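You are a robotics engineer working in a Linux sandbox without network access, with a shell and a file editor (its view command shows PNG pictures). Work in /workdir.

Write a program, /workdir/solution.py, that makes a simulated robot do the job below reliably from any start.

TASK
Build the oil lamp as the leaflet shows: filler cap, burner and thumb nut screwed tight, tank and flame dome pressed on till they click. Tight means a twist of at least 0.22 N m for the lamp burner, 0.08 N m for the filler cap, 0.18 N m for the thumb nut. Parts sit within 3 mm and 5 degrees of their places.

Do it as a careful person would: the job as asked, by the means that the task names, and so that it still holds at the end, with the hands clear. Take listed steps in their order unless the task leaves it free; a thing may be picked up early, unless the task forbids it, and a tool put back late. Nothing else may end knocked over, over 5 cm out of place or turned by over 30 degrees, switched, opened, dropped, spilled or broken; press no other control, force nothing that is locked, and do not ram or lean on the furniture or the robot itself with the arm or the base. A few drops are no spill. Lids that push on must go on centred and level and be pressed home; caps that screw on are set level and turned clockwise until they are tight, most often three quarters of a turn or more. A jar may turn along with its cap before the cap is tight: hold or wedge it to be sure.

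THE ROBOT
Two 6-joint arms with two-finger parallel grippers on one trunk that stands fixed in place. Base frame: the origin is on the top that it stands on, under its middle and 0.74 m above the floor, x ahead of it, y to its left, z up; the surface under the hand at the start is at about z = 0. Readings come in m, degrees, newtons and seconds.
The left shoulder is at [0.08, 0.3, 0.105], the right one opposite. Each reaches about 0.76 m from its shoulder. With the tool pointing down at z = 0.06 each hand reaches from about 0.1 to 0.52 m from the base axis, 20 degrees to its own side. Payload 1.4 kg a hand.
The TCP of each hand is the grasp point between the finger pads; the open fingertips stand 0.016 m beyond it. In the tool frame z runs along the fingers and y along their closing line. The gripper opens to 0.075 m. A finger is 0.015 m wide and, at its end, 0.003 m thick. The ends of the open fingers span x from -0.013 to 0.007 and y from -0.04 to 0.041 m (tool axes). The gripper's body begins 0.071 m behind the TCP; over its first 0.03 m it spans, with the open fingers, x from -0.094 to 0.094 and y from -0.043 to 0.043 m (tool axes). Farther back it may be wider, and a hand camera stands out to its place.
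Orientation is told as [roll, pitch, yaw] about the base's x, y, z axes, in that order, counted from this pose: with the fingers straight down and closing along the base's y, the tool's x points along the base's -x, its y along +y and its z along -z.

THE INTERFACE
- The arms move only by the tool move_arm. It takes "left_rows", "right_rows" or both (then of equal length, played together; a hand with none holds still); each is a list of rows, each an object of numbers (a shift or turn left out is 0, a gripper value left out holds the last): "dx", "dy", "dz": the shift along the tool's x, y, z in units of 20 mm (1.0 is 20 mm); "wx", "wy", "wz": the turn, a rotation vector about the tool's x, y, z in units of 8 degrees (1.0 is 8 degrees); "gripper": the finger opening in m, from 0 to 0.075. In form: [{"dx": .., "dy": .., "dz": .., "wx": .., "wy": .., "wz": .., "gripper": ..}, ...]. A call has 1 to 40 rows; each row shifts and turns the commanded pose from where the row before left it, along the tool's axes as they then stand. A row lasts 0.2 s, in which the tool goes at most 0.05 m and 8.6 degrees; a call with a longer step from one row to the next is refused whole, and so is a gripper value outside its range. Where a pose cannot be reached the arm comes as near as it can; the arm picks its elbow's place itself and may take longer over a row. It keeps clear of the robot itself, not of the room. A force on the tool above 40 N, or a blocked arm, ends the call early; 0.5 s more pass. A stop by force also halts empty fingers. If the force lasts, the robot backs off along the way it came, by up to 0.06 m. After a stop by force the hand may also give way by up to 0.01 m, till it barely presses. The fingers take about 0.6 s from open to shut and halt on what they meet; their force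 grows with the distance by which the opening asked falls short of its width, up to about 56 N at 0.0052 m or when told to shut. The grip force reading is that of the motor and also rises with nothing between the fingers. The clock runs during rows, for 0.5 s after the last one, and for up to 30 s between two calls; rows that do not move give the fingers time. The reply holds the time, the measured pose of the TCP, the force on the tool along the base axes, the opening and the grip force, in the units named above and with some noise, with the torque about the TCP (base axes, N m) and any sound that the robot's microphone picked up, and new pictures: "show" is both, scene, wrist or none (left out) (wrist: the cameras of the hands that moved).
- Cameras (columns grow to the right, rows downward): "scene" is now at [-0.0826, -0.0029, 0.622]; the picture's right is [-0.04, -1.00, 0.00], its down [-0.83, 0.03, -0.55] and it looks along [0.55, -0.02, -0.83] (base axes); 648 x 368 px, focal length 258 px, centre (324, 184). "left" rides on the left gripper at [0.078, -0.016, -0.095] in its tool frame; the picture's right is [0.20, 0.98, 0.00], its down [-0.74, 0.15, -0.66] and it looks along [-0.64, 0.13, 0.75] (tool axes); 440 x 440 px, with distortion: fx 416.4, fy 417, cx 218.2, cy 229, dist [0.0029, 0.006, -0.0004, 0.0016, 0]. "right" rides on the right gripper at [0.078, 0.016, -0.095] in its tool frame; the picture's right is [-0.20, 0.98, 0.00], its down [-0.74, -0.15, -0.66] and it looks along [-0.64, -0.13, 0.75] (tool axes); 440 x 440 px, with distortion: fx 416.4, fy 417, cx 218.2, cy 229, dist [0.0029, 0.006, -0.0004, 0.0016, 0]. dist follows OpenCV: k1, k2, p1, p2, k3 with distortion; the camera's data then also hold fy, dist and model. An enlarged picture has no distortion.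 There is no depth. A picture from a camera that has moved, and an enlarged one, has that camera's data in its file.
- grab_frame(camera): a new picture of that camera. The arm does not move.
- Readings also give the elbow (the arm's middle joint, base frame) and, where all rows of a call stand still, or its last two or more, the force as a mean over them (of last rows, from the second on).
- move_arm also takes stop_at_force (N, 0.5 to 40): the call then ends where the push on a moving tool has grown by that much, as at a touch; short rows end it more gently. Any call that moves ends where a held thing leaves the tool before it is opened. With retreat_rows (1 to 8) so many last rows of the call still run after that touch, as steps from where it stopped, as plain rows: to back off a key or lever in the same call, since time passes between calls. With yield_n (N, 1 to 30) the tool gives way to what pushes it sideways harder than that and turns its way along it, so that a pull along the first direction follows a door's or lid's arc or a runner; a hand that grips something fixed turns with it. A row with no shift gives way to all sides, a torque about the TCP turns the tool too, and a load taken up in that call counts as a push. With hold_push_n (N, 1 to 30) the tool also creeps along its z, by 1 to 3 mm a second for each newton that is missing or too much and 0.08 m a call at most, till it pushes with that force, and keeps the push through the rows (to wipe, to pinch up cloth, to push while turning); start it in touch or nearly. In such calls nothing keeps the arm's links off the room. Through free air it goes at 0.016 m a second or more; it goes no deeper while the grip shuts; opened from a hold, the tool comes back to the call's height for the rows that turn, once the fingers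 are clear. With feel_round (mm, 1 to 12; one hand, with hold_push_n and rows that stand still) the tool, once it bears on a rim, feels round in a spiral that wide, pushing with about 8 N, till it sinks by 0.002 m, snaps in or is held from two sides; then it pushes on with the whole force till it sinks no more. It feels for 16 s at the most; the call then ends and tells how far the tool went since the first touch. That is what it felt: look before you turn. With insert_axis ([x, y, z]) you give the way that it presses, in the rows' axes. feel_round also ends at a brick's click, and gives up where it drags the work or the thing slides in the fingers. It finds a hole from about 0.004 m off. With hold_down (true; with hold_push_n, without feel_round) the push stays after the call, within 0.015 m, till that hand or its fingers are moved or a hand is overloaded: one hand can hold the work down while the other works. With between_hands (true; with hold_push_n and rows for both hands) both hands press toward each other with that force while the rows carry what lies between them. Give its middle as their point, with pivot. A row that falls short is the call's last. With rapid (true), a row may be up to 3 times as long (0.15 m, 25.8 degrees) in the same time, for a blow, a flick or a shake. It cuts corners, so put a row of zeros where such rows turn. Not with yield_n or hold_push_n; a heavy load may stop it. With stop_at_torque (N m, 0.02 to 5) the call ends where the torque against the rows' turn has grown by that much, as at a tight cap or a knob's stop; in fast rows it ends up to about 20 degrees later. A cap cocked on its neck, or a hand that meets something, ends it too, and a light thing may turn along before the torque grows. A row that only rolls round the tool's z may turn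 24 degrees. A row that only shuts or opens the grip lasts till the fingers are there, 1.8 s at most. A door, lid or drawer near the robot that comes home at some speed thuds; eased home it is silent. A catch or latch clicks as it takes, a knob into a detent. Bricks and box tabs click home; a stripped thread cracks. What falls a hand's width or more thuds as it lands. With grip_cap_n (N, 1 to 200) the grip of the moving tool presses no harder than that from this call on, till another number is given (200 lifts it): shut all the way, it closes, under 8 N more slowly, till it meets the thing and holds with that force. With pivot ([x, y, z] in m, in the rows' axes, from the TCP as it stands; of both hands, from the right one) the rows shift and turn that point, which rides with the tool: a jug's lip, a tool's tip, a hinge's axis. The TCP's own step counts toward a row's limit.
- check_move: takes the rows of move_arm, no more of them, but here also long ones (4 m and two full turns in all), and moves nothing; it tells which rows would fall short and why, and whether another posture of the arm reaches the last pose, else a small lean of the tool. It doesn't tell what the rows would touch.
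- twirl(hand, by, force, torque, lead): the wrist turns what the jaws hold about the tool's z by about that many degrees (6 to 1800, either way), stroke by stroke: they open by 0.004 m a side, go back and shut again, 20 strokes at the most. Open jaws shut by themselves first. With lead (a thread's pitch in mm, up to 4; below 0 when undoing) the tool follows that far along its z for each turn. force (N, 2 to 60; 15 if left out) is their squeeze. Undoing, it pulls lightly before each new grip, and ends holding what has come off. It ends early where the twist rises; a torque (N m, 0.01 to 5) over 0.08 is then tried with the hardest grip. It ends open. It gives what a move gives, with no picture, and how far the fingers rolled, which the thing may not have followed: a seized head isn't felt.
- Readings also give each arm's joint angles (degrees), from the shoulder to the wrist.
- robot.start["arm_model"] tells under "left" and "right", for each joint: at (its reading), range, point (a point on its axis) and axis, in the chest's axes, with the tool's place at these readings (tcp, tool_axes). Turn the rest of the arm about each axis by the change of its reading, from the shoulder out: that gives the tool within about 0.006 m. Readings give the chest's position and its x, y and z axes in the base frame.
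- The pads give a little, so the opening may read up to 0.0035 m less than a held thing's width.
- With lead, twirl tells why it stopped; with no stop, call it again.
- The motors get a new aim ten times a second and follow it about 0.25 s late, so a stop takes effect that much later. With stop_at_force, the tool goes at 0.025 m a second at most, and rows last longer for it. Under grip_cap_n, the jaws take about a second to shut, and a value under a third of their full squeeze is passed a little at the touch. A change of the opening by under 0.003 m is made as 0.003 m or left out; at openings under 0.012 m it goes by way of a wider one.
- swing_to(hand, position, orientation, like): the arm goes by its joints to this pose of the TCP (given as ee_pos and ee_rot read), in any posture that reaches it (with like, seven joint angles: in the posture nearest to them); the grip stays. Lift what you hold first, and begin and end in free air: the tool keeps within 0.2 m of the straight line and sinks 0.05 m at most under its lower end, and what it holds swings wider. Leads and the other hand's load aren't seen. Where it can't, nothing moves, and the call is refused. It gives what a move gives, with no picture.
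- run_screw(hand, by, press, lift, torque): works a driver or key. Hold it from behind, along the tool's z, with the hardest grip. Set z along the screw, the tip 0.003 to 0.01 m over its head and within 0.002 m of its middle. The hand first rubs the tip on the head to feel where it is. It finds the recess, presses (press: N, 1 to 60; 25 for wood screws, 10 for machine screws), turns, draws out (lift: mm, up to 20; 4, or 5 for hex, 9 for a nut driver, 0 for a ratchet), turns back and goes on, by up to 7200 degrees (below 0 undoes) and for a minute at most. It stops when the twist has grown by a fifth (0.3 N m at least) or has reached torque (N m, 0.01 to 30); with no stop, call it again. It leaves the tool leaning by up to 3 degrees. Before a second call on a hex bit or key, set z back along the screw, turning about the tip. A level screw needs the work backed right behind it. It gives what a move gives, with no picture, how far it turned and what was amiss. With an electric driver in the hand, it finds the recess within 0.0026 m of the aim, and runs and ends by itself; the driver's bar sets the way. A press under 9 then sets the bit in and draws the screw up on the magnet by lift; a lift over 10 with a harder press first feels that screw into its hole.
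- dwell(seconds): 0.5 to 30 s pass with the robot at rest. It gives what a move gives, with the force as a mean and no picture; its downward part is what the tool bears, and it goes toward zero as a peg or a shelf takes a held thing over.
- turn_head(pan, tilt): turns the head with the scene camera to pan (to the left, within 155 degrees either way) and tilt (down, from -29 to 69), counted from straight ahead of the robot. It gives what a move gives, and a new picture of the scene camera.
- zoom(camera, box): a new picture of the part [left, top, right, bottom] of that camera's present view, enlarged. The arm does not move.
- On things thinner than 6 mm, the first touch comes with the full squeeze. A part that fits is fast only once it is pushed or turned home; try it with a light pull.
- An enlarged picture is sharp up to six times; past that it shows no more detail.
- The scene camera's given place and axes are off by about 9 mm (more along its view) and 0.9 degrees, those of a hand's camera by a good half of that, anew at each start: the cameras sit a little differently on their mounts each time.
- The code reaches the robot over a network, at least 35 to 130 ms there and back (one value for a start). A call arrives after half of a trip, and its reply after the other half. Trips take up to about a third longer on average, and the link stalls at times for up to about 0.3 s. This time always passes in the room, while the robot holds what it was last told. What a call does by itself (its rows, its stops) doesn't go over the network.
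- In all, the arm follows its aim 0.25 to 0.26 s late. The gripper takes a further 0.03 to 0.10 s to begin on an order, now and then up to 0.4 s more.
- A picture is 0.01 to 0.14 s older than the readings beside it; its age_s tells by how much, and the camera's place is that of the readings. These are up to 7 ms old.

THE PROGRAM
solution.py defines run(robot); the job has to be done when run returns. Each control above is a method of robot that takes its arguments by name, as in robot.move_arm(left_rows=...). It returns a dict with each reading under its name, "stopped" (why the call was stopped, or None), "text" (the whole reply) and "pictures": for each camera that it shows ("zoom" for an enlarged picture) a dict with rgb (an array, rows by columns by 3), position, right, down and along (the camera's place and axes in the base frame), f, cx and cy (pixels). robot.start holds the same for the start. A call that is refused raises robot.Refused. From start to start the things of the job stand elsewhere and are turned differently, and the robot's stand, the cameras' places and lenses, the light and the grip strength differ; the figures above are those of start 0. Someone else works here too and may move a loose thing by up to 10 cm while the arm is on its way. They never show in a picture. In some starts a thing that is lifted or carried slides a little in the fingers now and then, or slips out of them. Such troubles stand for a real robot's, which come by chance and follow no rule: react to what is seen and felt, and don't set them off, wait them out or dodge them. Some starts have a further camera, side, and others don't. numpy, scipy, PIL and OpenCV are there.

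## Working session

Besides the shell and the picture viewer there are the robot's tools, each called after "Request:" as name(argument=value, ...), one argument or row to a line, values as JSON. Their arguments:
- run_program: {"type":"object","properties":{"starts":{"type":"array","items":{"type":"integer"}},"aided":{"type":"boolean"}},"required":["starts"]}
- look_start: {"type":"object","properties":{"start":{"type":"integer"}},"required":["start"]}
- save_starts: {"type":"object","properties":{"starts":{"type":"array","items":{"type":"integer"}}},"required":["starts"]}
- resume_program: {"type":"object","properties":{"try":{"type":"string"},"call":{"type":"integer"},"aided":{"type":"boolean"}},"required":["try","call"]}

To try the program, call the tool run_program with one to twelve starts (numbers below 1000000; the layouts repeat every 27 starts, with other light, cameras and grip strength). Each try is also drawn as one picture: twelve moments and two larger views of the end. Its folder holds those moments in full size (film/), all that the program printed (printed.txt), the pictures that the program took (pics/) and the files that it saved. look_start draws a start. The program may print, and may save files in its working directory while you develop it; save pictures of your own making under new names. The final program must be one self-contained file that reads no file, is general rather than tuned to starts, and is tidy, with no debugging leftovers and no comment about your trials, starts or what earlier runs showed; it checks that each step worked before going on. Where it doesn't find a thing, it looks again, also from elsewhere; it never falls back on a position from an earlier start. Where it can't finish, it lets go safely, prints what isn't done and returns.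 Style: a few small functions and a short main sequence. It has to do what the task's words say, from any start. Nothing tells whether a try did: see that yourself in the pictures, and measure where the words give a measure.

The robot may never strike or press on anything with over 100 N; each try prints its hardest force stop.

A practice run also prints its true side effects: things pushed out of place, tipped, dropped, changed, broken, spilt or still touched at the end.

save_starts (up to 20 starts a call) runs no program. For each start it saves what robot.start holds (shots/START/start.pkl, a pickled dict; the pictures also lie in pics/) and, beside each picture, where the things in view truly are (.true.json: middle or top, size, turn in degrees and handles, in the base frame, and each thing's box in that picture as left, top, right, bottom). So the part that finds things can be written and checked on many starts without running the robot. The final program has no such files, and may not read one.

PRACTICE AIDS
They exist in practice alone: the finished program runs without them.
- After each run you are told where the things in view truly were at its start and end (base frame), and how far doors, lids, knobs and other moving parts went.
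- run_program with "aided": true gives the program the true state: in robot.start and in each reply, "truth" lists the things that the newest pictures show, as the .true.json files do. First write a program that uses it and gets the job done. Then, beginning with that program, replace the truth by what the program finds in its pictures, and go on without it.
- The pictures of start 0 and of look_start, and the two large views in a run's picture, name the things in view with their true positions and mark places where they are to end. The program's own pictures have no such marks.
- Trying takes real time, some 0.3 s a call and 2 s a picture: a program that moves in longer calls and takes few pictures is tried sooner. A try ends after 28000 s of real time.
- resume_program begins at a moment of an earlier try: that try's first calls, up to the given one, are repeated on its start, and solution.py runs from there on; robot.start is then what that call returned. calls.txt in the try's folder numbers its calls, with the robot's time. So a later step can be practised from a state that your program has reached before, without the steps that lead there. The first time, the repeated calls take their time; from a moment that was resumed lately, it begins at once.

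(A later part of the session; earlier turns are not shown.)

```bash
cd /workdir; cat src/f_job.py
```

```text
from e_shop import *


# ---------------------------------------------------------------- taking and laying down

Grip = collections.namedtuple("Grip", "frames width bite tilt force askews cost under", defaults=((0,), 0, 0))
Choice = collections.namedtuple("Choice", "grip frame tilt askew")


def across(*points, yaws=range(0, 360, 15)):
    """Frames at these points (mm) for the pads to bear on, closing along their y axes."""
    return [shift(*np.multiply(point, MM)) @ turn(2, yaw) for point in points for yaw in yaws]


RIM = [DISH @ turn(2, angle) @ shift(0.042, 0, 0.0353) @ turn(1, 78) @ turn(2, yaw)
       for angle in range(0, 360, 30) for yaw in (90, -90)]
ASKEW = (0, -10, 10, -20, 20)
GRIPS = {  # where the pads bear, the width there and how far they reach down (mm), best tilt, squeeze (N)
    "stand": [Grip(across((42, -32, 19), (-42, -32, 19), yaws=(0, 180)), 65.6, 10, 0, 200)],
    "tank": [Grip(across((0, 0, 34), yaws=(0, 180)), 58, 22, 0, 200, ASKEW)],
    "cap": [Grip(across((0, 0, 9)), 24.8, 11, 10, 30)],
    "washer": [Grip(across((0, 0, 1.75)), 50, 9, 0, 25, under=6), Grip(across((0, 0, 2.4)), 50, 2.8, 0, 25, cost=8)],
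    "burner": [Grip(across((0, 0, 12)), 44, 14, 10, 30)],
    "wick": [Grip(across((0, 0, 98)), 9.1, 7, 25, 15)],
    "collar": [Grip(across((0, 0, 12)), 58, 13, 15, 30)],
    "dome": [Grip(across((0, 0, 21.5)), 36, 9, 15, 200)],
    "reflector": [Grip(across((0, 0, 39), yaws=(90, -90)), 15.5, 16, 60, 200, ASKEW),
                  Grip(across((0, 0, 45), yaws=(90, -90)), 15.5, 16, 60, 200, ASKEW, 1.5),
                  Grip(RIM, 5.8, 10, 0, 200, ASKEW, 9)],
    "nut": [Grip(across((0, 0, 9.5)), 25.6, 10, 30, 30)],
    "chimney": [Grip(across((0, 0, 141)), 39.8, 26, 42, 30)],
}
PAD = np.array([(x, 0, z) for z in np.arange(-12, 16.1, 0.5) for x in np.arange(-30, 6.1, 0.5)
                if x > np.interp(z, *np.array(FINGER)[:, :2].T)]) * MM
BACK = shift(z=-0.06)
SQUAT = ("cap", "burner", "collar", "dome", "nut")
NOWHERE = np.zeros((0, 3))


def lifted(part, tool):
    return shift(z=0.042 if part.name == "wick" else 0.02) @ tool


def opening(grip, spare=22):
    return min(OPEN, (grip.width + spare) * MM)


def tilted(T, choice):
    return T @ choice.frame @ turn(1, -choice.tilt) @ turn(0, choice.askew)


def grasp_pose(part, T, choice):
    """The tool's pose for holding the part, which is at T."""
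    tool = tilted(T, choice) @ DOWN
    heights = PAD @ tool[2, :3]
    bite = min(choice.grip.bite * MM, 1.35 * (tool[2, 3] - carry(T, part.mesh.points)[:, 2].min()) + choice.grip.under * MM)
    return tool @ shift(*-PAD[heights < heights.min() + bite].mean(0))


def squeezed(part, held, choice):
    """The part's pose in the hand once the pads have centred it."""
    point = choice.frame[:3, 3]
    normal = choice.frame[:3, 1] if part.name in ANGULAR else unit(held[1, :3] * (1, 1, 0))
    lever = np.cross(held[:3, :3] @ normal, (0, 1, 0))
    out = nudged(held, np.r_[unit(lever) * np.arcsin(min(length(lever), 1)), 0, 0, 0])
    out[:3, 3] += carry(held, point) * (1, 0, 1) - carry(out, point)
    return out


def touching(shop, part, T):
    """The table, the part and whatever it touches at T."""
    obstacles = Obstacles(shop.world, shop.world.placed())
    gaps = obstacles.gaps(carry(T, part.mesh.samples(200))).min(1)
    return {None, part, *(owner for owner, gap in zip(obstacles.owners, gaps) if gap < 5 * MM)}


def choices(part, T):
    """Grasps from above in which the fingers meet nothing of the part but what they grip; each with its cost."""
    own = Obstacles(None, [part])
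    for grip in GRIPS[part.name]:
        thin = grip.frames is RIM
        shut = hand_balls("left", opening(grip, 12 if thin else 3))[:2 * len(FINGER_BALLS)]
        for choice in itertools.product([grip], grip.frames, range(-45, 46, 15) if thin else range(-160, 161, 5), grip.askews):
            choice = Choice(*choice)
            _, sideways, upward, _ = tilted(T, choice)[2]
            if upward > 0.45 and (thin or abs(sideways) < 0.45):
                tool = grasp_pose(part, T, choice)
                held = squeezed(part, inverse(tool) @ T, choice)
                if np.min(own.gaps(carry(inverse(held), shut[:, :3]))[1:] - shut[:, 3]) > -MM:
                    cost = grip.cost + abs(choice.tilt - grip.tilt) / 5 + abs(choice.askew) / 3 + 10 * abs(sideways) * (not thin)
                    yield cost, choice, tool, held


def takings(shop, part, but=()):
    """Ways to take the part, best first: the merit, the arm, the choice of grasp and the part's pose in the hand."""
    T, trunk, options, kept = shop.world.pose(part), shop.world.things["trunk"], [], []
    near, grasps = touching(shop, part, T), list(choices(part, T))
    for arm, grip in itertools.product(shop.arms, GRIPS[part.name]):
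        room = Room(arm, opening(grip), near, [arm.other, trunk, *but])
        body = Room(arm, opening(grip), [None], [arm.other, *(thing for thing in shop.world.placed() if thing is not trunk)])
        shut = Room(arm, opening(grip, 0), [None], [arm.other, trunk, part, *but])
        for cost, choice, tool, held in grasps:
            ease = room.ease(tool, tool @ BACK, lifted(part, tool)) if choice.grip is grip else 0
            ease = min(ease, shut.ease(tool, scale=0.5)) if ease > 0 and grip.under else ease
            if ease > 0:
                cramped = max(25 - min(body.clearance(joints_for(arm.name, pose)) for pose in (tool, tool @ BACK)) / MM, 0)
                tried = sum(np.exp(-length(between(tool, old) * (2, 2, 2, 30, 30, 30)) ** 2)
                            for other, old in shop.grasps if other is arm)
                options.append((ease - cost - 6 * tried - cramped / 4, arm, choice, held, tool, cramped))
    for rank, (*option, tool, cramped) in enumerate(sorted(options, key=lambda option: -option[0])):
        if not cramped or (len(kept) < 15 and rank < 150 and cramped < 55 and admitted(shop, option[1], option[2].grip, tool)):
            kept.append(option)
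    return kept


def admitted(shop, arm, grip, tool):
    """Asks the robot about a grasp close to its body, with a little to spare on the way down."""
    shop.park(*shop.arms)
    if abs(arm.gap - opening(grip)) > 4 * MM:
        arm.grip(opening(grip))
    return arm.admits(tool @ BACK, tool @ shift(z=-0.03), tool, shift(z=-0.003) @ tool)


def sight_part(shop, arm, part):
    """Looks at a loose part from close by; if it is not where it should be, it is searched for round there."""
    middle = carry(shop.world.pose(part), part.mesh.centre)
    if part not in shop.look(arm.camera, middle, part.mesh.radius + 0.03, [part]):
        picture, part.local = shop.close_up(arm.camera, middle, 1.0), None
        shop.explain(picture)
        shop.find(picture, part, middle * (1, 1, 0))
        raise Trouble(f"the {part.name} is not where it was")


def grips(arm):
    width = arm.choice.grip.width
    return width - 4.5 < arm.gap / MM < width / np.cos(np.radians(arm.choice.askew)) + 2.5


def check_grip(arm):
    if not grips(arm):
        raise Trouble(f"the {arm.name} hand has no proper grip")


def take(shop, part, arm, choice):
    """Closes in on the part, looking twice on the way, and grips it."""
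    world = shop.world

    def goal():
        return grasp_pose(part, world.pose(part), choice)

    arm.choice = choice
    shop.grasps.append((arm, goal()))
    shop.park(arm.other)
    arm.grip(opening(choice.grip))
    arm.travel(joints_for(arm.name, goal() @ BACK))
    sight_part(shop, arm, part)
    arm.glide(goal() @ shift(z=-0.03))
    sight_part(shop, arm, part)
    arm.settle(goal() @ shift(z=-0.02), 1.5 * MM)
    arm.glide(goal() @ shift(z=-0.002), stop_at_force=15)
    arm.settle(goal(), 0.8 * MM)
    arm.grip(0, choice.grip.force)
    check_grip(arm)
    world.put(part, squeezed(part, world.seen_from(arm.hand, part), choice), doubt(1.5, 1.5, 0.7, 0.7), arm.hand)
    arm.load = part


def lift(shop, arm):
    arm.glide(lifted(arm.load, arm.pose()))
    sight_load(shop, arm)


def let_go(shop, arm, parent=None, spare=12):
    """Opens the fingers and draws them back."""
    part, arm.load = arm.load, None
    shop.world.hand_over(part, parent, doubt(1.5, 1.5, 1.5, 1.5))
    arm.grip(opening(arm.choice.grip, spare))
    arm.glide(arm.pose() @ shift(z=-0.035))


def free_spots(shop, part, avoid):
    """Spots on the table with room round them for the part and a hand."""
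    spots = grid(0.025, (0.1, 0.55), (-0.6, 0.6))
    low, high = shop.top.edges
    on = carry(inverse(shop.world.pose(shop.top)), spots)[:, :2]
    spots = spots[np.all((on > low + 0.1) & (on < high - 0.1), axis=1)]
    obstacles = Obstacles(shop.world, [thing for thing in shop.world.placed() if thing is not part])
    room = np.minimum(obstacles.gaps(spots + 0.01 * UP)[1:].min(0), cdist(spots, avoid).min(1, initial=1))
    room -= length(part.mesh.points[:, :2]).max()
    return spots[room > 0.025], room[room > 0.025]


def layings(shop, part, rest, avoid):
    """Poses in which to lay the part down so that it is easy to take again, best first."""
    here, options = shop.world.pose(part)[:3, 3], []
    bases = [base_of(name) for name in (SIDE if part.name != "reflector" else ["left"])]
    for spot, space in zip(*free_spots(shop, part, avoid)):
        base = min(bases, key=lambda base: length(spot - base))
        cost = 10 * abs(length((spot - base)[:2]) - 0.33) + 3 * length(spot - here) - 20 * min(space, 0.07)
        yaw = heading(spot - base) - 90 * (part.name != "tank")
        options += [(cost + abs(turned) / 100, spot, yaw + turned) for turned in range(-150, 181, 30)]
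    return [shift(*spot) @ resting(part, rest, yaw) for _, spot, yaw in sorted(options, key=lambda option: option[0])]


def find_laying(shop, part, ways, avoid=NOWHERE):
    """The best pose on the table that one of these ways of holding the part can reach, and that way."""
    rooms = {arm: Room(arm, opening(GRIPS[part.name][0]), [None], [arm.other, part], loaded=False) for arm in shop.arms}
    for rest in [(tilt + more, roll) for tilt, roll in RESTS[part.name] for more in (0, 15)[:1 + (part.name in SQUAT)]]:
        slope, able = resting(part, rest, 0)[2], []
        for _, arm, choice, held in ways:
            spin = turn(2, (heading(slope) - heading(-held[2])) * (part.name not in ANGULAR))
            if slope @ (spin @ inverse(held))[:, 2] < -0.75 + 0.25 * (part.mesh.radius > 0.05):
                able.append((arm, choice, spin, spin @ inverse(held)))
        for T, (arm, choice, spin, grasp) in itertools.product(layings(shop, part, rest, avoid)[:600] if able else [], able[:30]):
            if rooms[arm].ease(T @ grasp, T @ grasp @ BACK, lifted(part, T @ grasp)) > 6 + 3 * (rest == UPRIGHT):
                return T @ spin, arm, choice
    raise Trouble(f"no way to move the {part.name}")


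def set_aside(shop, part, avoid=NOWHERE):
    """Moves a loose part to a better place on the table."""
    T, arm, choice = find_laying(shop, part, takings(shop, part), avoid)
    take(shop, part, arm, choice)
    lift(shop, arm)
    lay_down(shop, arm, T)


def unload(shop, arm):
    """Lays down what the arm holds."""
    lay_down(shop, arm, find_laying(shop, arm.load, [(0, arm, None, shop.world.seen_from(arm.hand, arm.load))])[0])


def loose_near(shop, point, part):
    """The loose parts round a point other than this one, the nearest first."""
    loose = [thing for thing in shop.in_view() if thing.name in GRIPS and not thing.in_lamp() and thing is not part]
    gaps = [length((shop.world.pose(thing)[:3, 3] - point)[:2]) for thing in loose]
    return [loose[i] for i in np.argsort(gaps) if gaps[i] < 0.22]


def lay_down(shop, arm, T):
    world, part = shop.world, arm.load

    def goal(height):
        held = world.seen_from(arm.hand, part)
        return shift(z=height) @ (T if part.name in ANGULAR else spun_like(T, planned @ held)) @ inverse(held)

    planned = T @ inverse(world.seen_from(arm.hand, part))
    arm.travel(joints_for(arm.name, goal(0.04)))
    sight_load(shop, arm)
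    arm.glide(goal(0.015))
    arm.settle(goal(0.012), 2 * MM)
    arm.follow(arm.line(goal(-0.003), 0.003), stop_at_force=8)
    arm.relax()
    let_go(shop, arm, spare=22)
    world.put(part, T, doubt_lying(part, T))
    sight_part(shop, arm, part)


def sight_load(shop, arm):
    """Measures how the part sits in the hand, where it may have slid or swung round."""
    world, part = shop.world, arm.load
    check_grip(arm)
    if part in shop.look(arm.camera, arm.pose()[:3, 3], 0.03 + part.mesh.radius, [part]):
        return
    picture, held = shop.close_up(arm.camera, arm.pose()[:3, 3], 1.0), world.seen_from(arm.hand, part)
    pivot, options = shift(*carry(held, arm.choice.frame[:3, 3])), [(LEAST_MERIT.get(part.colour, 0.3), held)]
    for angle in range(-90, 91, 15):
        saved = world.x.copy(), world.P.copy()
        world.put(part, pivot @ turn(1, angle) @ inverse(pivot) @ held, SLIDES[1], arm.hand)
        options.append((world.fit(picture, part, 0.2) * world.colour_share(picture, part), world.seen_from(arm.hand, part)))
        world.x, world.P = saved
    world.put(part, max(options, key=lambda option: option[0])[1], SLIDES[1], arm.hand)


# ---------------------------------------------------------------- the stand's place

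PLATE = np.array([p for p in corners(np.linspace(-81, 81, 9), np.linspace(-79, 79, 9), [8]) if abs(p[:2]).max() > 78]) * MM


def slide_path(start, goal, delay, bow):
    """Poses of the stand on a bowed way from start to goal; it begins to turn after a share of that way."""
    step, times = between(start, goal), np.linspace(0, 1 + delay, 24)
    aside = 4 * bow * np.cross(UP, unit(step[3:]))
    return [nudged(start, np.r_[step[:3] * turned, (step[3:] + aside * (1 - gone)) * gone])
            for turned, gone in zip(np.maximum(times - delay, 0), np.minimum(times, 1))]


def misplacement(spot):
    """How far a spot lies outside those where the lamp leaves each arm room to work and to watch the other."""
    left, right = (length((spot - base_of(name))[:2]) for name in SIDE)
    return max(0.32 - left, 0.3 - right, abs(spot[0] - 0.25) - 0.05, abs(spot[1] + 0.02) - 0.09)


def plan_slide(shop):
    """The path to a place where both arms can work on the lamp, and the parts that lie in the way."""
    world, stand = shop.world, shop.things["stand"]
    start = world.pose(stand)
    obstacles = Obstacles(world, [thing for thing in world.placed() if not thing.in_lamp()])
    now, plans = obstacles.gaps(carry(start, PLATE)).min(1), []
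    spots = [spot for spot in grid(0.02, (0.19, 0.3), (-0.12, 0.1)) if misplacement(spot) < 0]
    for spot, delay, bow in itertools.product(spots, (0, 0.5, 1), (0, -0.04, 0.04)):
        goal = shift(*spot) @ turn(2, heading(spot - base_of("left")) - 62)
        path = slide_path(start, goal, delay, bow)
        swept = np.vstack([carry(T, PLATE) for T in path])
        passing, staying = obstacles.gaps(swept).min(1), obstacles.gaps(carry(goal, PLATE)).min(1)
        tall = np.array([owner is shop.things["chimney"] for owner in obstacles.owners])
        hit = (passing < np.minimum(0.015, now - 0.002) + 0.06 * tall) | (staying < 0.025 + 0.08 * tall)
        blockers = dict.fromkeys(owner for owner, blocked in zip(obstacles.owners[1:], hit[1:]) if blocked)
        cost = sum(1 if thing.name in GRIPS and thing.name not in ("wick", "washer") else 20 for thing in blockers)
        cost += 14 * length(spot - (0.26, 0, 0)) + 0.1 * delay + 5 * abs(bow)
        plans.append((cost, path, [thing for thing in blockers if thing.name in GRIPS], swept))
    return min(plans, key=lambda plan: plan[0])[1:]


def slide_on(shop, path):
    """Drags the stand by a pair of its clips as far along the path as one grasp allows."""
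    world, stand, options = shop.world, shop.things["stand"], []
    for _, arm, choice, held in takings(shop, stand)[:60]:
        room, count = Room(arm, OPEN, [None], [arm.other, *shop.lamp()]), 0
        lamp = Obstacles(world, shop.lamp())
        for T in path:
            tool = T @ inverse(held)
            if room.ease(tool, tool @ BACK) < 4:
                break
            links = arm_balls(arm.name, joints_for(arm.name, tool), BODY_BALLS)
            if np.min(lamp.gaps(carry(path[0] @ inverse(T), links[:, :3])) - links[:, 3]) < 0.012:
                break
            count += 1
        options.append((count - len(options) / 20, count, arm, choice))
    if not options or max(count for _, count, _, _ in options) < 3:
        raise Trouble("no way to move the stand")
    _, count, arm, choice = max(options, key=lambda option: option[0])
    take(shop, stand, arm, choice)
    tools = [T @ inverse(world.seen_from(arm.hand, stand)) for T in path[:count]]
    arm.follow([joints_for(arm.name, T) for a, b in zip(tools, tools[1:]) for T in straight(a, b)])
    arm.relax()
    let_go(shop, arm)
    T = world.pose(stand)
    world.put(stand, shift(*T[:2, 3]) @ turn(2, heading(T[:, 0])), doubt(0.1, 5, 8, 0.2))
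    sight_part(shop, arm, stand)
    return path[count - 1:]
```

```bash
cd /workdir; cat src/g_mount.py
```

```text
from f_job import *


# ---------------------------------------------------------------- mounting

CLICKING = ("tank", "dome")
PITCH = 1.5
GENTLE = 8
SLENDER = ("wick", "reflector")
SPINS = np.arange(0, 360, 5)


def mouth_of(shop, part):
    """Where the part enters on the way to its seat."""
    return carry(shop.seat_of(part), STEPS[part.name].entry * MM * UP)


def off_seat(shop, part):
    """How far the part is beside and above its seat (mm), and how far it is turned out of it."""
    T = inverse(shop.seat_of(part)) @ shop.world.pose(part)
    at_mouth = carry(T, max(STEPS[part.name].entry * MM - T[2, 3], 0) * UP)
    return length(at_mouth[:2]) / MM, T[2, 3] / MM, max(lean(T), abs(heading(T[:, 0])) * (part.name in ANGULAR))


def in_place(shop, part):
    beside, above, askew = off_seat(shop, part)
    return beside < 3.5 and abs(above) < 2.5 and askew < (4.5 if part.mesh.radius > 0.03 else 7)


def entered(shop, part):
    """Whether the part is already on its way into its seat."""
    if not (part.known() and shop.host_of(part) in shop.lamp()):
        return False
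    beside, above, askew = off_seat(shop, part)
    return beside < 5 and askew < 10 and -8 < above < STEPS[part.name].entry - 3


def sight_seated(shop, part, cameras, height=0.5):
    """Measures a part that should be so many mm above its seat; tells whether it showed."""
    step, host = STEPS[part.name], shop.host_of(part)
    shop.world.put(part, shift(*np.add(step.seat, height * UP) * MM), doubt(1.2, 1.2 * (part.name in ANGULAR), 0.5, 2), host)
    return any([part in shop.look(camera, mouth_of(shop, part), step.view * MM + 0.01, [*supports(shop, part), part])
                for camera in cameras])


def supports(shop, part):
    """What tells the place of the part's seat, the plainest first."""
    tank, host = shop.things["tank"], shop.host_of(part)
    return [tank, host] if tank.mounted and tank is not host else [host]


def lamp_room(shop, arm, part, but=()):
    return Room(arm, opening(GRIPS[part.name][0], 12), shop.lamp(), [arm.other, part, *but], loaded=False)


def drop_of(held):
    """How far the fingertips reach below a part that is held so (mm)."""
    tips = carry(inverse(held), corners(FINGER[-1][1:3], [0], FINGER[-1][:1]) * MM)
    return max(-tips[:, 2].min() / MM, 0)


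def mountings(shop, room, part, held):
    """The merit of mounting a part that is held so, and the tool's best pose for it with the part in its seat."""
    step, seat = STEPS[part.name], shop.seat_of(part) @ shift(z=1.3 * drop_of(held) * MM)
    tools = [seat @ turn(2, spin) @ inverse(held) for spin in ([0] if part.name in ANGULAR else SPINS)]
    eases = np.array([room.ease(tool, tool @ shift(z=-0.035), shift(z=step.clear * MM) @ tool) for tool in tools])
    if step.twist:
        eases += sum(np.cumprod([np.roll(eases > 4, way * k) for k in range(1, 13)], axis=0).sum(0) for way in (1, -1)) / 3
    eases += 0.3 * (np.maximum(np.roll(eases, 2), 0) + np.maximum(np.roll(eases, -2), 0))
    return eases.max(), tools[eases.argmax()]


def fit_to_mount(part, choice, held):
    """Whether a grasp is firm enough for mounting and, where the part must click, upright enough for pressing."""
    return choice.grip.frames is not RIM and (part.name not in CLICKING or held[2, 2] < -0.85)


def plan_mount(shop, part, but=()):
    """The best arm and grasp for taking the part and mounting it, if there is one."""
    rooms, merits, options = {arm: lamp_room(shop, arm, part, but) for arm in shop.arms}, {}, [(-np.inf, None, None)]
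    for merit, arm, choice, held in takings(shop, part, but):
        if fit_to_mount(part, choice, held):
            key = arm, id(choice.frame if part.name in ANGULAR else choice.grip), choice.tilt, choice.askew
            if key not in merits:
                merits[key] = mountings(shop, rooms[arm], part, held)[0]
            options.append((merit + merits[key], arm, choice))
    return max(options, key=lambda option: option[0])[1:]


def make_room(shop, part):
    """Moves a loose thing that is in the way of taking or mounting the part, or else the part itself."""
    here, seat, free = shop.world.pose(part)[:3, 3], shop.seat_of(part)[:3, 3], bool(takings(shop, part))
    avoid = np.vstack([point * (1, 1, 0) + 0.09 * corners((-1, 0, 1), (-1, 0, 1), [0]) for point in (here, seat)])
    crowd = loose_near(shop, seat if free else here, part)[:3]
    for but in [[thing] for thing in crowd] + [crowd] * (len(crowd) > 1):
        if (plan_mount(shop, part, but)[0] if free else takings(shop, part, but)) and takings(shop, but[0]):
            return set_aside(shop, but[0], avoid)
    set_aside(shop, part)


class Mounting:
    """Brings the part in an arm's grip into its seat, watched by both hands."""

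    def __init__(self, shop, arm):
        self.shop, self.world, self.arm, self.part = shop, shop.world, arm, arm.load
        self.step, self.host, self.watchers = STEPS[arm.load.name], shop.host_of(arm.load), [arm.camera]
        self.merit, self.planned = mountings(shop, lamp_room(shop, arm, self.part), self.part, self.held())

    def held(self):
        return self.world.seen_from(self.arm.hand, self.part)

    def goal(self, height):
        """The tool's pose that has the part so many mm above its seat."""
        seat = self.shop.seat_of(self.part)
        seat = seat if self.part.name in ANGULAR else spun_like(seat, self.planned @ self.held())
        return seat @ shift(z=height * MM) @ inverse(self.held())

    def height(self):
        """How much farther the part can go down while it is held (mm)."""
        return off_seat(self.shop, self.part)[1] - drop_of(self.held())

    def measure(self):
        """Fits the part and its host from each watching camera; gives what each of them saw."""
        self.world.loosen(self.host, doubt(0.05, 0.1, 0.2, 0.1))
        things, mouth = [*supports(self.shop, self.part), self.part], mouth_of(self.shop, self.part)
        views = [self.shop.look(camera, mouth, self.step.view * MM, things) for camera in self.watchers]
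        check_grip(self.arm)
        return views

    def watch(self):
        """Measures, and tells how many cameras saw both the part and its host."""
        views = self.measure()
        if not any(thing.in_lamp() for seen in views for thing in seen):
            raise Trouble("the lamp is not where it was")
        if not any(self.part in seen for seen in views):
            raise Trouble(f"the {self.part.name} has shifted in the grip")
        return sum(self.part in seen and self.host in seen for seen in views)

    def call_watcher(self):
        """Brings the other hand's camera to look across the latest line of sight; if it can't come, the head helps."""
        arm, room, mouth = self.arm, Room(self.arm.other), mouth_of(self.shop, self.part)
        lower = arm_balls(arm.name, joints_for(arm.name, self.goal(0)), hand_balls(arm.name, OPEN))
        room.others = np.vstack([room.others, lower])
        latest = unit((mouth - self.world.pose(self.watchers[-1])[:3, 3]) * (1, 1, 0))
        hidden = [thing for thing in self.shop.things.values() if thing.mounted or thing is self.part]
        views = self.shop.viewpoints(room, mouth, (0.2, 0.25, 0.3), hidden,
                                     lambda way: 8 * len(self.watchers) * abs(np.cross(latest, way)[2]) + 4 * way[2])
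        if self.shop.turn_to(views, alone=False):
            self.watchers = [arm.camera, arm.other.camera]
        elif self.shop.head not in self.watchers:
            self.watchers.append(self.shop.head)

    def line_up(self, height, play):
        self.arm.glide(self.goal(height), stop_at_force=12)
        for _ in range(3):
            self.watch()
            beside, _, askew = off_seat(self.shop, self.part)
            if beside < play and askew < 2:
                return
            self.arm.settle(self.goal(height), 0.8 * play * MM, self.held()[:3, 3], upward=0.3)

    def approach(self):
        """Brings the part over its seat and makes sure that it is seen there from two sides."""
        arm = self.arm
        self.shop.park(arm.other)
        arm.travel(joints_for(arm.name, self.goal(self.step.clear + 10)))
        sight_load(self.shop, arm)
        self.call_watcher()
        self.watch()
        self.line_up(self.step.clear, 1.5)
        if self.watch() < 2 or self.part.name in SLENDER:
            self.call_watcher()
            self.watch()

    def push(self, depth, force):
        """Goes so many mm straight down, or till the push has grown by the force."""
        self.arm.follow(self.arm.line(shift(z=-depth * MM) @ self.arm.pose(), 0.004), stop_at_force=force)
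        self.arm.relax()

    def sink(self):
        """Pushes the part down, feeling round for the way if need be; tells whether it is caught."""
        firm = min(14, 0.7 * self.arm.choice.grip.force)
        for force in (GENTLE, firm, None, firm):
            beside, _, askew = off_seat(self.shop, self.part)
            if self.height() < self.step.catch or beside > 4 or askew > 6:
                break
            if force:
                self.push(self.height() + 2, force)
            else:
                self.arm.feel_down(3, 10)
            self.world.loosen(self.shop.things["stand"], doubt(0, 0.3, 0.5, 0))
            if force != GENTLE or self.height() > self.step.catch:
                self.measure()
        return self.height() < self.step.catch and off_seat(self.shop, self.part)[0] < 5

    def insert(self):
        """Lowers the part till it is in its seat, or on the thread or the catch."""
        for attempt in range(5):
            if attempt % 2 == 0 and attempt or not entered(self.shop, self.part):
                self.line_up(self.step.entry + 3, self.step.play)
            if self.sink():
                return
            self.call_watcher()
        raise Trouble(f"the {self.part.name} does not go in")

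    def press(self):
        """Pushes ever harder till a click is heard."""
        for depth in (10, 15, 22):
            if not self.shop.clicked:
                self.push(depth, 36)
        if not self.shop.clicked:
            raise Trouble(f"the {self.part.name} does not click")

    def finish(self):
        """Lets go and checks the part's place."""
        let_go(self.shop, self.arm, self.host)
        if not (sight_seated(self.shop, self.part, self.watchers) and in_place(self.shop, self.part)):
            raise Trouble(f"the {self.part.name} does not show in its place")
        self.part.mounted = True


class Screwing:
    """Turns a part down its thread, stroke by stroke, about the axis of its seat."""

    def __init__(self, shop, arm):
        self.shop, self.world, self.arm, self.part = shop, shop.world, arm, arm.load
        self.grasp, self.level = shop.world.seen_from(self.part, arm.hand), off_seat(shop, self.part)[1]
        arm.load = None
        shop.world.hand_over(self.part, shop.host_of(self.part), doubt())
        shop.park(arm.other)
        self.room = lamp_room(shop, arm, self.part)

    def tool(self, spin, sunk=0.0):
        return self.shop.seat_of(self.part) @ shift(z=(self.level - sunk) * MM) @ turn(2, spin) @ self.grasp

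    def spin(self):
        return heading((inverse(self.shop.seat_of(self.part)) @ self.arm.pose() @ inverse(self.grasp))[:, 0])

    def free(self, way):
        """How far the tool can turn on that way."""
        spin = self.spin()
        return max(itertools.takewhile(lambda a: self.room.ease(self.tool(spin + way * a), scale=1.6) > 3, range(5, 161, 5)), default=0)

    def stroke(self, step, torque):
        """Turns clockwise till the twist rises; gives whether it did, and how far the tool got."""
        spin = self.spin()
        path = [self.tool(spin - a, 0.5 + a * PITCH / 360) for a in np.arange(step, max(self.free(-1), 10) + 0.1, step)]
        reply = self.arm.follow([joints_for(self.arm.name, T) for T in path], stop_at_torque=torque)
        turned = wrapped(spin - self.spin())
        self.level -= turned * PITCH / 360
        self.arm.relax()
        return "torque" in (reply["stopped"] or ""), turned

    def regrip(self):
        """Opens, turns back, measures the part's height and grips it again."""
        arm, part = self.arm, self.part
        arm.grip(opening(arm.choice.grip, 12))
        self.grasp = grasp_pose(part, np.eye(4), arm.choice)
        spin, back = self.spin(), self.free(1)
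        arm.move([joints_for(arm.name, self.tool(spin + a)) for a in np.linspace(0, back, back // 7 + 2)])
        self.world.loosen(self.shop.things["stand"], doubt(0, 0.7, 1, 0))
        if not sight_seated(self.shop, part, [arm.camera], self.level) or not entered(self.shop, part):
            raise Trouble(f"the {part.name} is off its thread")
        self.level = off_seat(self.shop, part)[1]
        arm.settle(self.tool(spin + back), MM)
        arm.grip(0, arm.choice.grip.force)
        check_grip(arm)

    def tighten(self):
        """The part is tight when the twist stops two strokes running, with the part down."""
        twist, stops, left = STEPS[self.part.name].twist, 0, 3200
        while left > 0:
            if self.free(-1) < 30 or (stops and self.level >= 2):
                self.regrip()
            stopped, turned = self.stroke(2.0 if stops else 4.0 if self.level < 2 else 6.0, twist + 0.11)
            stops, left = (stops + 1 if turned < 12 else 1) if stopped else 0, left - max(turned, 60)
            if stops >= 2 and self.level < 2:
                self.arm.load = self.part
                return
        raise Trouble(f"the {self.part.name} does not get tight")


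def mount(shop, part):
    """One go at a part: it is mounted, or at least put where that is easier."""
    arm = next((arm for arm in shop.arms if arm.load is part), None)
    if arm is None:
        arm, choice = plan_mount(shop, part)
        if arm is None:
            return make_room(shop, part)
        take(shop, part, arm, choice)
        if not entered(shop, part):
            lift(shop, arm)
    job = Mounting(shop, arm)
    if not entered(shop, part):
        if job.merit < 0 or not fit_to_mount(part, arm.choice, job.held()):
            return unload(shop, arm)
        job.approach()
        shop.clicked = False
    job.insert()
    if part.name in CLICKING:
        job.press()
    if job.step.twist:
        job.watchers = [arm.camera]
        Screwing(shop, arm).tighten()
    job.finish()


# ---------------------------------------------------------------- the whole job

def stand_placed(shop, part):
    """Whether the stand is where both arms can work on the lamp; that matters most for the reflector."""
    if not shop.things["stand"].known():
        return False
    T, strict = shop.world.pose(shop.things["stand"]), part.name in ("tank", "reflector")
    turned = abs(wrapped(heading(T[:, 0]) - heading(T[:3, 3] - base_of("left")) + 62))
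    return misplacement(T[:3, 3]) < (0.02 if strict else 0.05) and turned < (15 if strict else 23)


def place_stand(shop, part):
    """Moves a part that is in the way of the stand or, once none is, the stand."""
    if stand_placed(shop, part):
        return
    path, blockers, swept = plan_slide(shop)
    if blockers:
        return set_aside(shop, blockers[0], swept)
    while len(path) > 1:
        path = slide_on(shop, path)


def back_off(shop, arm):
    """Frees a hand after a trouble: with its load straight up, or else open and backward."""
    part = arm.load
    arm.relax()
    inside = part and part.name != "stand" and entered(shop, part)
    if part and part.name != "stand" and grips(arm) and not inside:
        away = shift(z=0.06) @ arm.pose()
    else:
        if part:
            shop.world.hand_over(part, shop.host_of(part) if inside else None, doubt(5, 5, 3, 3))
        arm.load, away = None, arm.pose() @ shift(z=-0.04)
        arm.grip(min(arm.gap + 0.015, OPEN))
    if arm.pose()[2, 3] < 0.3:
        arm.follow(arm.within_reach(away), stop_at_force=15)


def recover(shop):
    """Clears the view and finds out afresh where everything is."""
    for arm in shop.arms:
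        back_off(shop, arm)
    shop.survey()


def sight(shop, thing):
    """Makes sure of a loose thing's place, looking from elsewhere if need be."""
    if thing.known():
        shop.inspect(thing)
    for arm in shop.arms:
        if not thing.known():
            shop.scan(arm)
    if not thing.known():
        raise Trouble(f"the {thing.name} is not to be seen")


def recheck(shop, part):
    """Looks from the side at a part that was left on the lamp: it is done, on its way, or else loose again."""
    step = STEPS[part.name]
    height, arm = np.clip(off_seat(shop, part)[1], 0.5, step.catch), shop.face(part)
    if not (arm and sight_seated(shop, part, [arm.camera], height) and entered(shop, part)):
        shop.world.hand_over(part, None, doubt(3, 3, 2, 2))
    elif in_place(shop, part) and not step.twist and (shop.clicked or part.name not in CLICKING):
        part.mounted = True


def advance(shop, part):
    """Takes the next step toward having the part mounted."""
    holder = next((arm for arm in shop.arms if arm.load), None)
    if holder:
        sight_load(shop, holder)
        if holder.load is not part or not stand_placed(shop, part):
            return unload(shop, holder)
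    elif part in shop.lamp():
        recheck(shop, part)
        if part.mounted or not part.in_lamp():
            return
    elif not stand_placed(shop, part):
        sight(shop, shop.things["stand"])
        return place_stand(shop, part)
    else:
        sight(shop, part)
    if part.in_lamp() or stand_placed(shop, part):
        mount(shop, part)


def attempt(shop, task, *arguments):
    """Carries out a task, and tells whether it went without trouble."""
    try:
        task(*arguments)
    except (Trouble, shop.robot.Refused) as trouble:
        print(trouble)
        shop.troubles += 1
        return False
    return True


def build(shop, part):
    """Keeps at a part till it is mounted; tells whether it is."""
    shop.troubles, shop.grasps, shop.clicked, smooth = 0, [], False, True
    for _ in range(20):
        smooth = (smooth or attempt(shop, recover, shop)) and attempt(shop, advance, shop, part)
        if part.mounted:
            return True
    return False


def lower_load(shop, arm):
    """Lowers the load where it is till it touches something, and lets go."""
    lowest = carry(shop.world.pose(arm.load), arm.load.mesh.points)[:, 2].min()
    arm.follow(arm.within_reach(shift(z=-lowest - 0.003) @ arm.pose()), stop_at_force=8)
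    arm.relax()
    let_go(shop, arm)


def leave(shop):
    """Lays down whatever is held and takes the hands clear."""
    for arm in shop.arms:
        attempt(shop, back_off, shop, arm)
        for release in (unload, unload, lower_load):
            if arm.load:
                attempt(shop, release, shop, arm)
        attempt(shop, shop.park, arm)


def run(robot):
    shop = Shop(robot)
    attempt(shop, shop.get_ready)
    for name in STEPS:
        if not build(shop, shop.things[name]):
            break
    leave(shop)
    undone = [name for name in STEPS if not shop.things[name].mounted]
    print("not done: " + ", ".join(undone) if undone else "the lamp is built")
```

```bash
cd /workdir; cat dev/har.py; echo ------; cat dev/drv.py; echo -----; cat dev/driver.py; echo ----; cat dev/fake.py; echo ----; cat dev/f3.py; echo ---; cat dev/sum.sh; cat dev/build.py
```

```text
"""dev harness: tracing, checkpoints"""
import sys,time,pickle,os,glob,re
sys.path[:0]=['/workdir/src','/workdir/dev']
import importlib
import f_job,e_shop,d_arm,c_vision
from f_job import *
try:
    import g_mount
    from g_mount import *
except ImportError: pass
from PIL import Image
np.set_printoptions(precision=1,suppress=True,linewidth=200)
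TN={'leaflet':'leaflet','stand':'lamp stand','tank':'oil tank','rack':'lamp wick','reflector':'tin reflector','cap':'filler cap','washer':'cork washer','burner':'lamp burner','wick':'lamp wick','collar':'chimney collar','dome':'flame dome','nut':'thumb nut','chimney':'glass chimney'}
class S: n=0;f=None;shop=None;truth={};t0=time.time();pics=0;last=None;sim=0;save=True;raw=False
def T(*a):
    if S.f is None: S.f=open('trace.txt','a',buffering=1)
    print(*a,file=S.f)
def extra(r):
    return re.sub(r'stops so far[^|]*|; the commanded pose (is )?now[^|]*| \((left|right) hand\)|the force on the tool changed by as much as was asked','',' | '.join(l for l in r['text'].split('\n') if l.strip() and not l.startswith(('left_','right_','chest','head pan','truth','time:')) and 'joints allow' not in l and 'pics/' not in l))[:400]
class Proxy:
    def __init__(s,robot): s.r=robot;s.start=robot.start;s.Refused=robot.Refused
    def __getattr__(s,name):
        if name.startswith('__') or name=='r': raise AttributeError(name)
        def f(**kw):
            r=getattr(s.r,name)(**kw);S.n+=1;S.last=r
            for t in r.get('truth',[]) or []: S.truth[t['name']]=t
            if name in('zoom','check_move'): return r
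            h='left' if 'left_rows' in kw or kw.get('hand')=='left' else 'right';rows=kw.get(h+'_rows',[]);S.sim=r.get('time',0)
            o={k:(np.round(v,3).tolist() if not isinstance(v,(bool,str)) else v) for k,v in kw.items() if not k.endswith('rows')}
            T('#%d t%.0f %s %s n%d'%(S.n,S.sim,name.replace('move_arm',''),h[0].upper(),len(rows)),o or '','p',np.array(r[h+'_ee_pos'])*1e3,'F',np.array(r.get(h+'_mean force',r[h+'_wrist_force'])),'M',np.round(r[h+'_torque'],2).tolist(),'g%.1f/%.0f'%(r[h+'_finger_gap']*1e3,r[h+'_grasp_force']),extra(r))
            return r
        return f
def draw(w,pic,things,rgb,k=1):
    im=np.asarray(rgb).astype(np.uint8).copy()
    for t,ok in things:
        if not t.known(): continue
        P,n=w.edge_points(pic,t,160);uv=pic.pixels(carry(w.seen_from(pic.camera,t),P))
        for u in np.round(uv).astype(int): im[u[1]-1:u[1]+1,u[0]-1:u[0]+1]=(0,255,255) if ok else (255,0,0)
    return im
_zoom=Shop.zoom
def zoom(s,*a):
    d=_zoom(s,*a);S.data=d;return d
Shop.zoom=zoom
_fit=Shop.fit;FITS=[]
def fit(s,pic,th,*a):
    S.pic=pic;b=s.world.seen_from(pic.camera,th);q=_fit(s,pic,th,*a);a=s.world.seen_from(pic.camera,th)
    if q: FITS.append((th,'%s %.2f/%.1f'%(th.name.split()[-1],q,1e3*length(carry(a,th.mesh.centre)-carry(b,th.mesh.centre)))))
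    return q
Shop.fit=fit
_look=Shop.look
def look(s,cam,point,radius,things=()):
    FITS.clear()
    if S.raw: pre=pickle.dumps(s.world)
    seen=_look(s,cam,point,radius,things);pic=S.pic;miss=[t for t in things if t not in seen]
    T('  #%d look %s:'%(S.n,cam.name[0].upper()),', '.join(f for _,f in FITS),'MISS '+' '.join(t.name for t in miss) if miss else '')
    if S.save: Image.fromarray(draw(s.world,pic,[(t,1) for t in seen]+[(t,0) for t in miss],S.data['rgb'])).save('v%03d.jpg'%S.n,quality=88)
    if S.raw or (miss and things and things[-1] in miss): pickle.dump((pre if S.raw else pickle.dumps(s.world),cam.name,S.data,[t.name for t in things]),open('raw%03d.pkl'%S.n,'wb'))
    return seen
Shop.look=look
_survey=Shop.survey;_over=Shop.overview
def overview(s,*a,**k):
    S.ov=_over(s,*a,**k);return S.ov
Shop.overview=overview
def survey(s,*a,**k):
    try: return _survey(s,*a,**k)
    finally:
        S.pic=None
        if getattr(S,'ov',None) is not None:
            Image.fromarray(draw(s.world,S.ov,[(t,1) for t in s.things.values()],S.ov.rgb)).save('v%03d_survey.jpg'%S.n,quality=85);S.ov=None
        T('  survey',report(s))
Shop.survey=survey
_find=Shop.find
def find(s,pic,th,*a,**k):
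    t=time.time();r=_find(s,pic,th,*a,**k);FINDS.append(th.name)
    S.pic=None
    if not r or S.n>23 or time.time()-t>6: T('  find',th.name,r,'%.1fs'%(time.time()-t))
    return r
Shop.find=find
def report(s,only=None):
    o=[]
    for n,t in s.things.items():
        if only and n not in only or t.mounted: continue
        if not t.known(): o.append(n+' ?');continue
        P=s.world.pose(t);c=carry(P,t.mesh.centre);tr=S.truth.get(TN[n])
        o.append('%s %s'%(n,np.round((c-(tr['centre'] if tr and n not in('rack','leaflet') else 0))*1e3).astype(int).tolist())+(' L%d'%lean(P) if lean(P)>3 else ''))
    return '; '.join(o).replace(', ',',')
def traced(mod,name,show=lambda *a,**k:''):
    f=getattr(mod,name)
    def g(*a,**k):
        T('>',name,*[x.name for x in a if hasattr(x,'name')],*[ch(x) for x in a if isinstance(x,Choice)],'(real %.0fs)'%(time.time()-S.t0));return f(*a,**k)
    for m in (f_job,sys.modules.get('g_mount'),sys.modules[__name__]):
        if m and hasattr(m,name): setattr(m,name,g)
for n in('take','lay_down','let_go','slide_on','set_aside'): traced(f_job,n)
for n in('mount','recover','recheck'): traced(g_mount,n)
traced(f_job,'unload');traced(g_mount,'make_room')
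g_mount.print=lambda *a:(T('!!',getattr(S,'part',''),*a))
_bear=Shop.take_bearings
def take_bearings(s,pic):
    x=s.world.x;data=S.data;ok=_bear(s,pic);w=s.world;sv=w.x,w.P;FITS.clear()
    seen=[(t,s.fit(pic,t)) for t in s.things.values() if t.known() and t.name!='leaflet'];w.x,w.P=sv
    T('  #%d bearings'%S.n,pic.camera.name,ok,', '.join(f for _,f in FITS))
    pic.camera.name=='scene' or Image.fromarray(draw(w,pic,seen,data['rgb'])).save('v%03d.jpg'%S.n,quality=88)
    if S.raw: pickle.dump((pickle.dumps(w),pic.camera.name,data,[]),open('raw%03d.pkl'%S.n,'wb'))
    return ok
Shop.take_bearings=take_bearings
_follow=Arm.follow
def follow(s,path,*a,**k):
    q0=s.hand.q;r=_follow(s,path,*a,**k)
    if S.joints: T('     dq',np.round(s.readings(path[-1])-q0,2).tolist(),'err',np.round(s.hand.q-s.readings(path[-1]),2).tolist(),s.way.astype(int).tolist())
    return r
Arm.follow=follow;S.joints=False
def rel(job):
    X=inverse(job.shop.seat_of(job.part))@job.world.pose(job.part);w=job.world
    tr=S.truth.get(TN[job.part.name]);th=S.truth.get(TN[job.host.name])
    e=''
    if tr and th and job.host.name!='stand':
        d=carry(w.pose(job.part),job.part.mesh.centre)-carry(w.pose(job.host),job.host.mesh.centre)-np.subtract(tr['centre'],th['centre']);e='err %s ttilt %s'%(d*1e3,tr.get('tilt'))
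    return 'rel %s lean %.1f yaw %.0f %s'%(X[:3,3]*1e3,lean(X),heading(X[:,0]),e)
def traced_m(name):
    f=getattr(Mounting,name)
    def g(s,*a,**k):
        r=f(s,*a,**k);T('  <',name,*[round(x,1) for x in a if np.isscalar(x)],rel(s));return r
    setattr(Mounting,name,g)
for n in('measure','push','finish'): traced_m(n)
def traced_s(name):
    f=getattr(Screwing,name)
    def g(s,*a,**k):
        r=f(s,*a,**k);tr=S.truth.get(TN[s.part.name]);T('  <',name,a,r and (r[0],round(r[1])),'level %.2f'%s.level,'off %.1f %.1f %.1f'%off_seat(s.shop,s.part),'true z %.1f yaw %.0f'%(tr['centre'][2]*1e3,tr['yaw']) if tr else '');return r
    setattr(Screwing,name,g)
for n in('stroke','regrip'): traced_s(n)
def checkpoint(shop,tag,**kw):
    r=shop.robot;shop.robot=None
    pickle.dump((shop,S.n,S.truth,kw),open('cp_%s.pkl'%tag,'wb'));shop.robot=r;T('== checkpoint',tag,'call',S.n)
def restore(robot,run,tag):
    shop,S.n,S.truth,kw=pickle.load(open('/workdir/runs/%s/cp_%s.pkl'%(run,tag),'rb'));shop.robot=Proxy(robot)
    for n,t in shop.things.items():
        new={x.name:x for x in make_things()}[n];t.mesh,t.blocks=new.mesh,new.blocks
    return shop
def calib(shop):
    for a in shop.arms:
        x=shop.world.x;sd=np.sqrt(np.diag(shop.world.P))
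        T('  calib',a.name,np.degrees(x[a.hand.slot][:6]).round(2).tolist(),'sd',np.degrees(sd[a.hand.slot][:6]).round(2).tolist(),'cam',np.degrees(x[a.camera.slot][:3]).round(2).tolist(),(x[a.camera.slot][3:]*1e3).round(1).tolist())
def ch(c): return 'w%.0f f%d t%d a%d'%(c.grip.width,[i for i,f in enumerate(c.grip.frames) if f is c.frame or np.allclose(f,c.frame)][0],c.tilt,c.askew)
_rec=g_mount.recover
def recover(shop):
    r=shop.robot;shop.robot=None;pickle.dump((shop,dict(S.truth)),open('trouble%03d.pkl'%S.n,'wb'));shop.robot=r
    return _rec(shop)
g_mount.recover=recover
_review=Shop.review
def review(s,pic,*a,**k):
    data=S.data;w=pickle.dumps(s.world) if pic.camera.name!='scene' else None;n=len(FINDS);gone=_review(s,pic,*a,**k)
    if len(FINDS)>n and w:
        T('  #%d review'%S.n,'gone',[t.name for t in gone],report(s,FINDS[n:]))
        Image.fromarray(draw(s.world,pic,[(t,1) for t in s.in_view()],data['rgb'])).save('v%03d_review.jpg'%S.n,quality=88)
        pickle.dump((w,pic.camera.name,data,dict(S.truth)),open('review%03d.pkl'%S.n,'wb'))
    return gone
Shop.review=review;FINDS=[]
_adm=f_job.admitted
def admitted(shop,arm,grip,tool):
    r=_adm(shop,arm,grip,tool);T('  ask',arm.name[0],r);return r
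f_job.admitted=admitted
------
from har import *
def final(shop):
    o=[]
    for n in STEPS:
        t=shop.things[n]
        if t.known() and t.mounted: o.append('%s %.1f/%.1f/%.1f'%(n,*off_seat(shop,t)))
    T('== final',' '.join(o))
_build=g_mount.build
def build(shop,part):
    S.part=part.name+':'
    if part.name=='tank': calib(shop);T(report(shop))
    r=_build(shop,part);T('== built',part.name,r,'t%.0f real %.0f cpu %.0f'%(S.sim,time.time()-S.t0,time.process_time()));S.shop=shop
    return r
g_mount.build=build
def go(robot):
    try: g_mount.run(Proxy(robot));final(S.shop)
    except Exception:
        import traceback;T('!! CRASH\n'+'\n'.join(l[:160] for l in traceback.format_exc().split('\n') if '^^' not in l and 'har.py' not in l and "T('>'" not in l)[-900:])
def twist_probe(n):
    f=Screwing.tighten
    def g(sc):
        f(sc);arm=sc.arm;s0=sc.spin();A=arm.aim;ax=shift(*(arm.aim@inverse(sc.grasp))[:3,3]);o=[]
        for k in range(1,n):
            r=arm.play([ax@turn(2,-1.5*k)@inverse(ax)@A]*4);o.append('%.1f:%.1f/%.2f'%(1.5*k,wrapped(s0-sc.spin()),r[arm.name+'_torque'][2])+extra(r))
        T('== TW',sc.part.name,*o);arm.relax()
    Screwing.tighten=g
-----
import sys; sys.path.insert(0,'/workdir/dev')
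from drv import *
def run(robot):
    go(robot)
----
"""kinematic stand-in robot with the true world given: checks the planning code only"""
from har import *
def make(start):
    import json
    p=pickle.load(open('/workdir/shots/%d/start.pkl'%start,'rb'))
    L=pickle.load(open('/workdir/runs/013_start%d/log.pkl'%start,'rb'));tr={t['name']:t for e in L[:2] for t in e['truth']}
    class R:
        start=p
        check_move=lambda **k:{'text':''}
    shop=Shop(R);w=shop.world
    for n,th in shop.things.items():
        t=tr[TN[n]]
        X=shift(*t['centre'])@turn(2,t['yaw'])@turn(0,-t['tilt'])@turn(2,-46.6*(t['tilt']==90))@shift(*-th.mesh.centre) if n=='reflector' else shift(*t['centre'][:2],0 if n=='rack' else t['centre'][2]-t['size'][2]/2)@turn(2,t['yaw'])
        if n=='washer' and t['tilt']>5: X=shift(*t['centre'][:2],.018)
        w.put(th,X,doubt())
    for a in shop.arms: a.hand.q=PARKED.copy();a.grip=lambda *a:None
    shop.park=lambda *a:None
    shop.top.edges=np.array([(-.4,-.5),(1,.3)]);w.put(shop.top,np.eye(4),doubt(),shop.things['rack'])
    return shop
STARTS=(0,1,2,3,4,6,7,8,9,10,11,12)
def place(shop,spot=(.25,0,0)):
    w=shop.world;spot=np.array(spot);st=shop.things['stand'];w.put(st,shift(*spot)@turn(2,heading(spot-base_of('left'))-62),doubt())
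def seat(shop,names):
    for n in names:
        t=shop.things[n];shop.world.put(t,shift(*np.multiply(STEPS[n].seat,MM)),doubt(),shop.host_of(t));t.mounted=True
if __name__=='__main__':
  for s in STARTS:
    shop=make(s);place(shop);seat(shop,list(STEPS)[:7]);th=shop.things['reflector'];t=time.time();W=takings(shop,th);t1=time.time()-t
    o=[s,'roll %.0f'%np.degrees(np.arcsin(shop.world.pose(th)[2,0])),'sleeve',sum(w[2].grip.width>5 for w in W),'rim',sum(w[2].grip.width<5 for w in W),W and '%.1f %s %s'%(W[0][0],W[0][1].name,ch(W[0][2])),'%.1fs'%t1]
    t=time.time();a,c=plan_mount(shop,th);o+=['| direct',a and a.name+' '+ch(c),'%.1fs'%(time.time()-t)]
    t=time.time()
    try: X,a,c=find_laying(shop,th,W[:40]);o+=['| lay',X[:2,3]*1e3,a.name,ch(c)]
    except Trouble as e: o+=[e]
    print(*o,'%.1fs'%(time.time()-t))
----
from fake import *
def settled(th,X):
    if th.name in ANGULAR: return X
    r=min(RESTS[th.name],key=lambda r:abs(r[0]-lean(X)));return shift(*X[:2,3])@resting(th,r,heading(X[:,2])-90)@turn(2,37)
def chainplan(shop,th,n=4):
    o=[]
    for k in range(n):
        t=time.time();a,c=plan_mount(shop,th)
        if a: return o+['MOUNT '+a.name[0]+' '+ch(c)]
        W=takings(shop,th)
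        if not W: return o+['NO TAKING']
        try: X,a,c=find_laying(shop,th,W)
        except Trouble as e: return o+[str(e).upper()]
        o+=['lay %s L%.0f r%.0f %s %s (%.0fs)'%((X[:2,3]*1e3).round(),lean(X),np.degrees(np.arcsin(X[2,0])),a.name[0],ch(c),time.time()-t)];shop.world.put(th,settled(th,X),doubt())
    return o+['LOOP']
if __name__=='__main__':
    for s in ():
        shop=make(s);place(shop);seat(shop,list(STEPS)[:7]);print(s,*chainplan(shop,shop.things['reflector']))
    rng=np.random.default_rng(0)
    for n in sys.argv[1:]:
      for rest in RESTS[n][n!='wick':]:
        for k in range(2):
            shop=make(1);place(shop);seat(shop,list(STEPS)[:list(STEPS).index(n)]);th=shop.things[n]
            sp,room=free_spots(shop,th,NOWHERE);sp=sp[length(sp-(.25,0,0))<.33];p=sp[rng.integers(len(sp))]
            shop.world.put(th,shift(*p)@resting(th,rest,rng.uniform(0,360)),doubt());print(n,rest,(p[:2]*1e3).round(),*chainplan(shop,th))
---
#!/bin/bash
# summary of a batch
for d in /workdir/runs/$1_start*; do echo "--- ${d##*/}: $(grep '^== built' $d/trace.txt | awk '{printf "%s%s %s ", $3, ($4=="True"?"":"(NO)"), $5}')"; grep '^!!\|^== final\|^back\|Error' $d/trace.txt | uniq -c | cut -c5-200; done
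import glob,re,sys
parts=[re.sub(r'^from [a-g]_\w+ import \*\n\s*\n','',open(f).read()) for f in sorted(glob.glob('/workdir/src/[a-g]_*.py'))]
open(sys.argv[1] if len(sys.argv)>1 else '/workdir/solution.py','w').write('\n\n'.join(p.strip('\n')+'\n' for p in parts))
```

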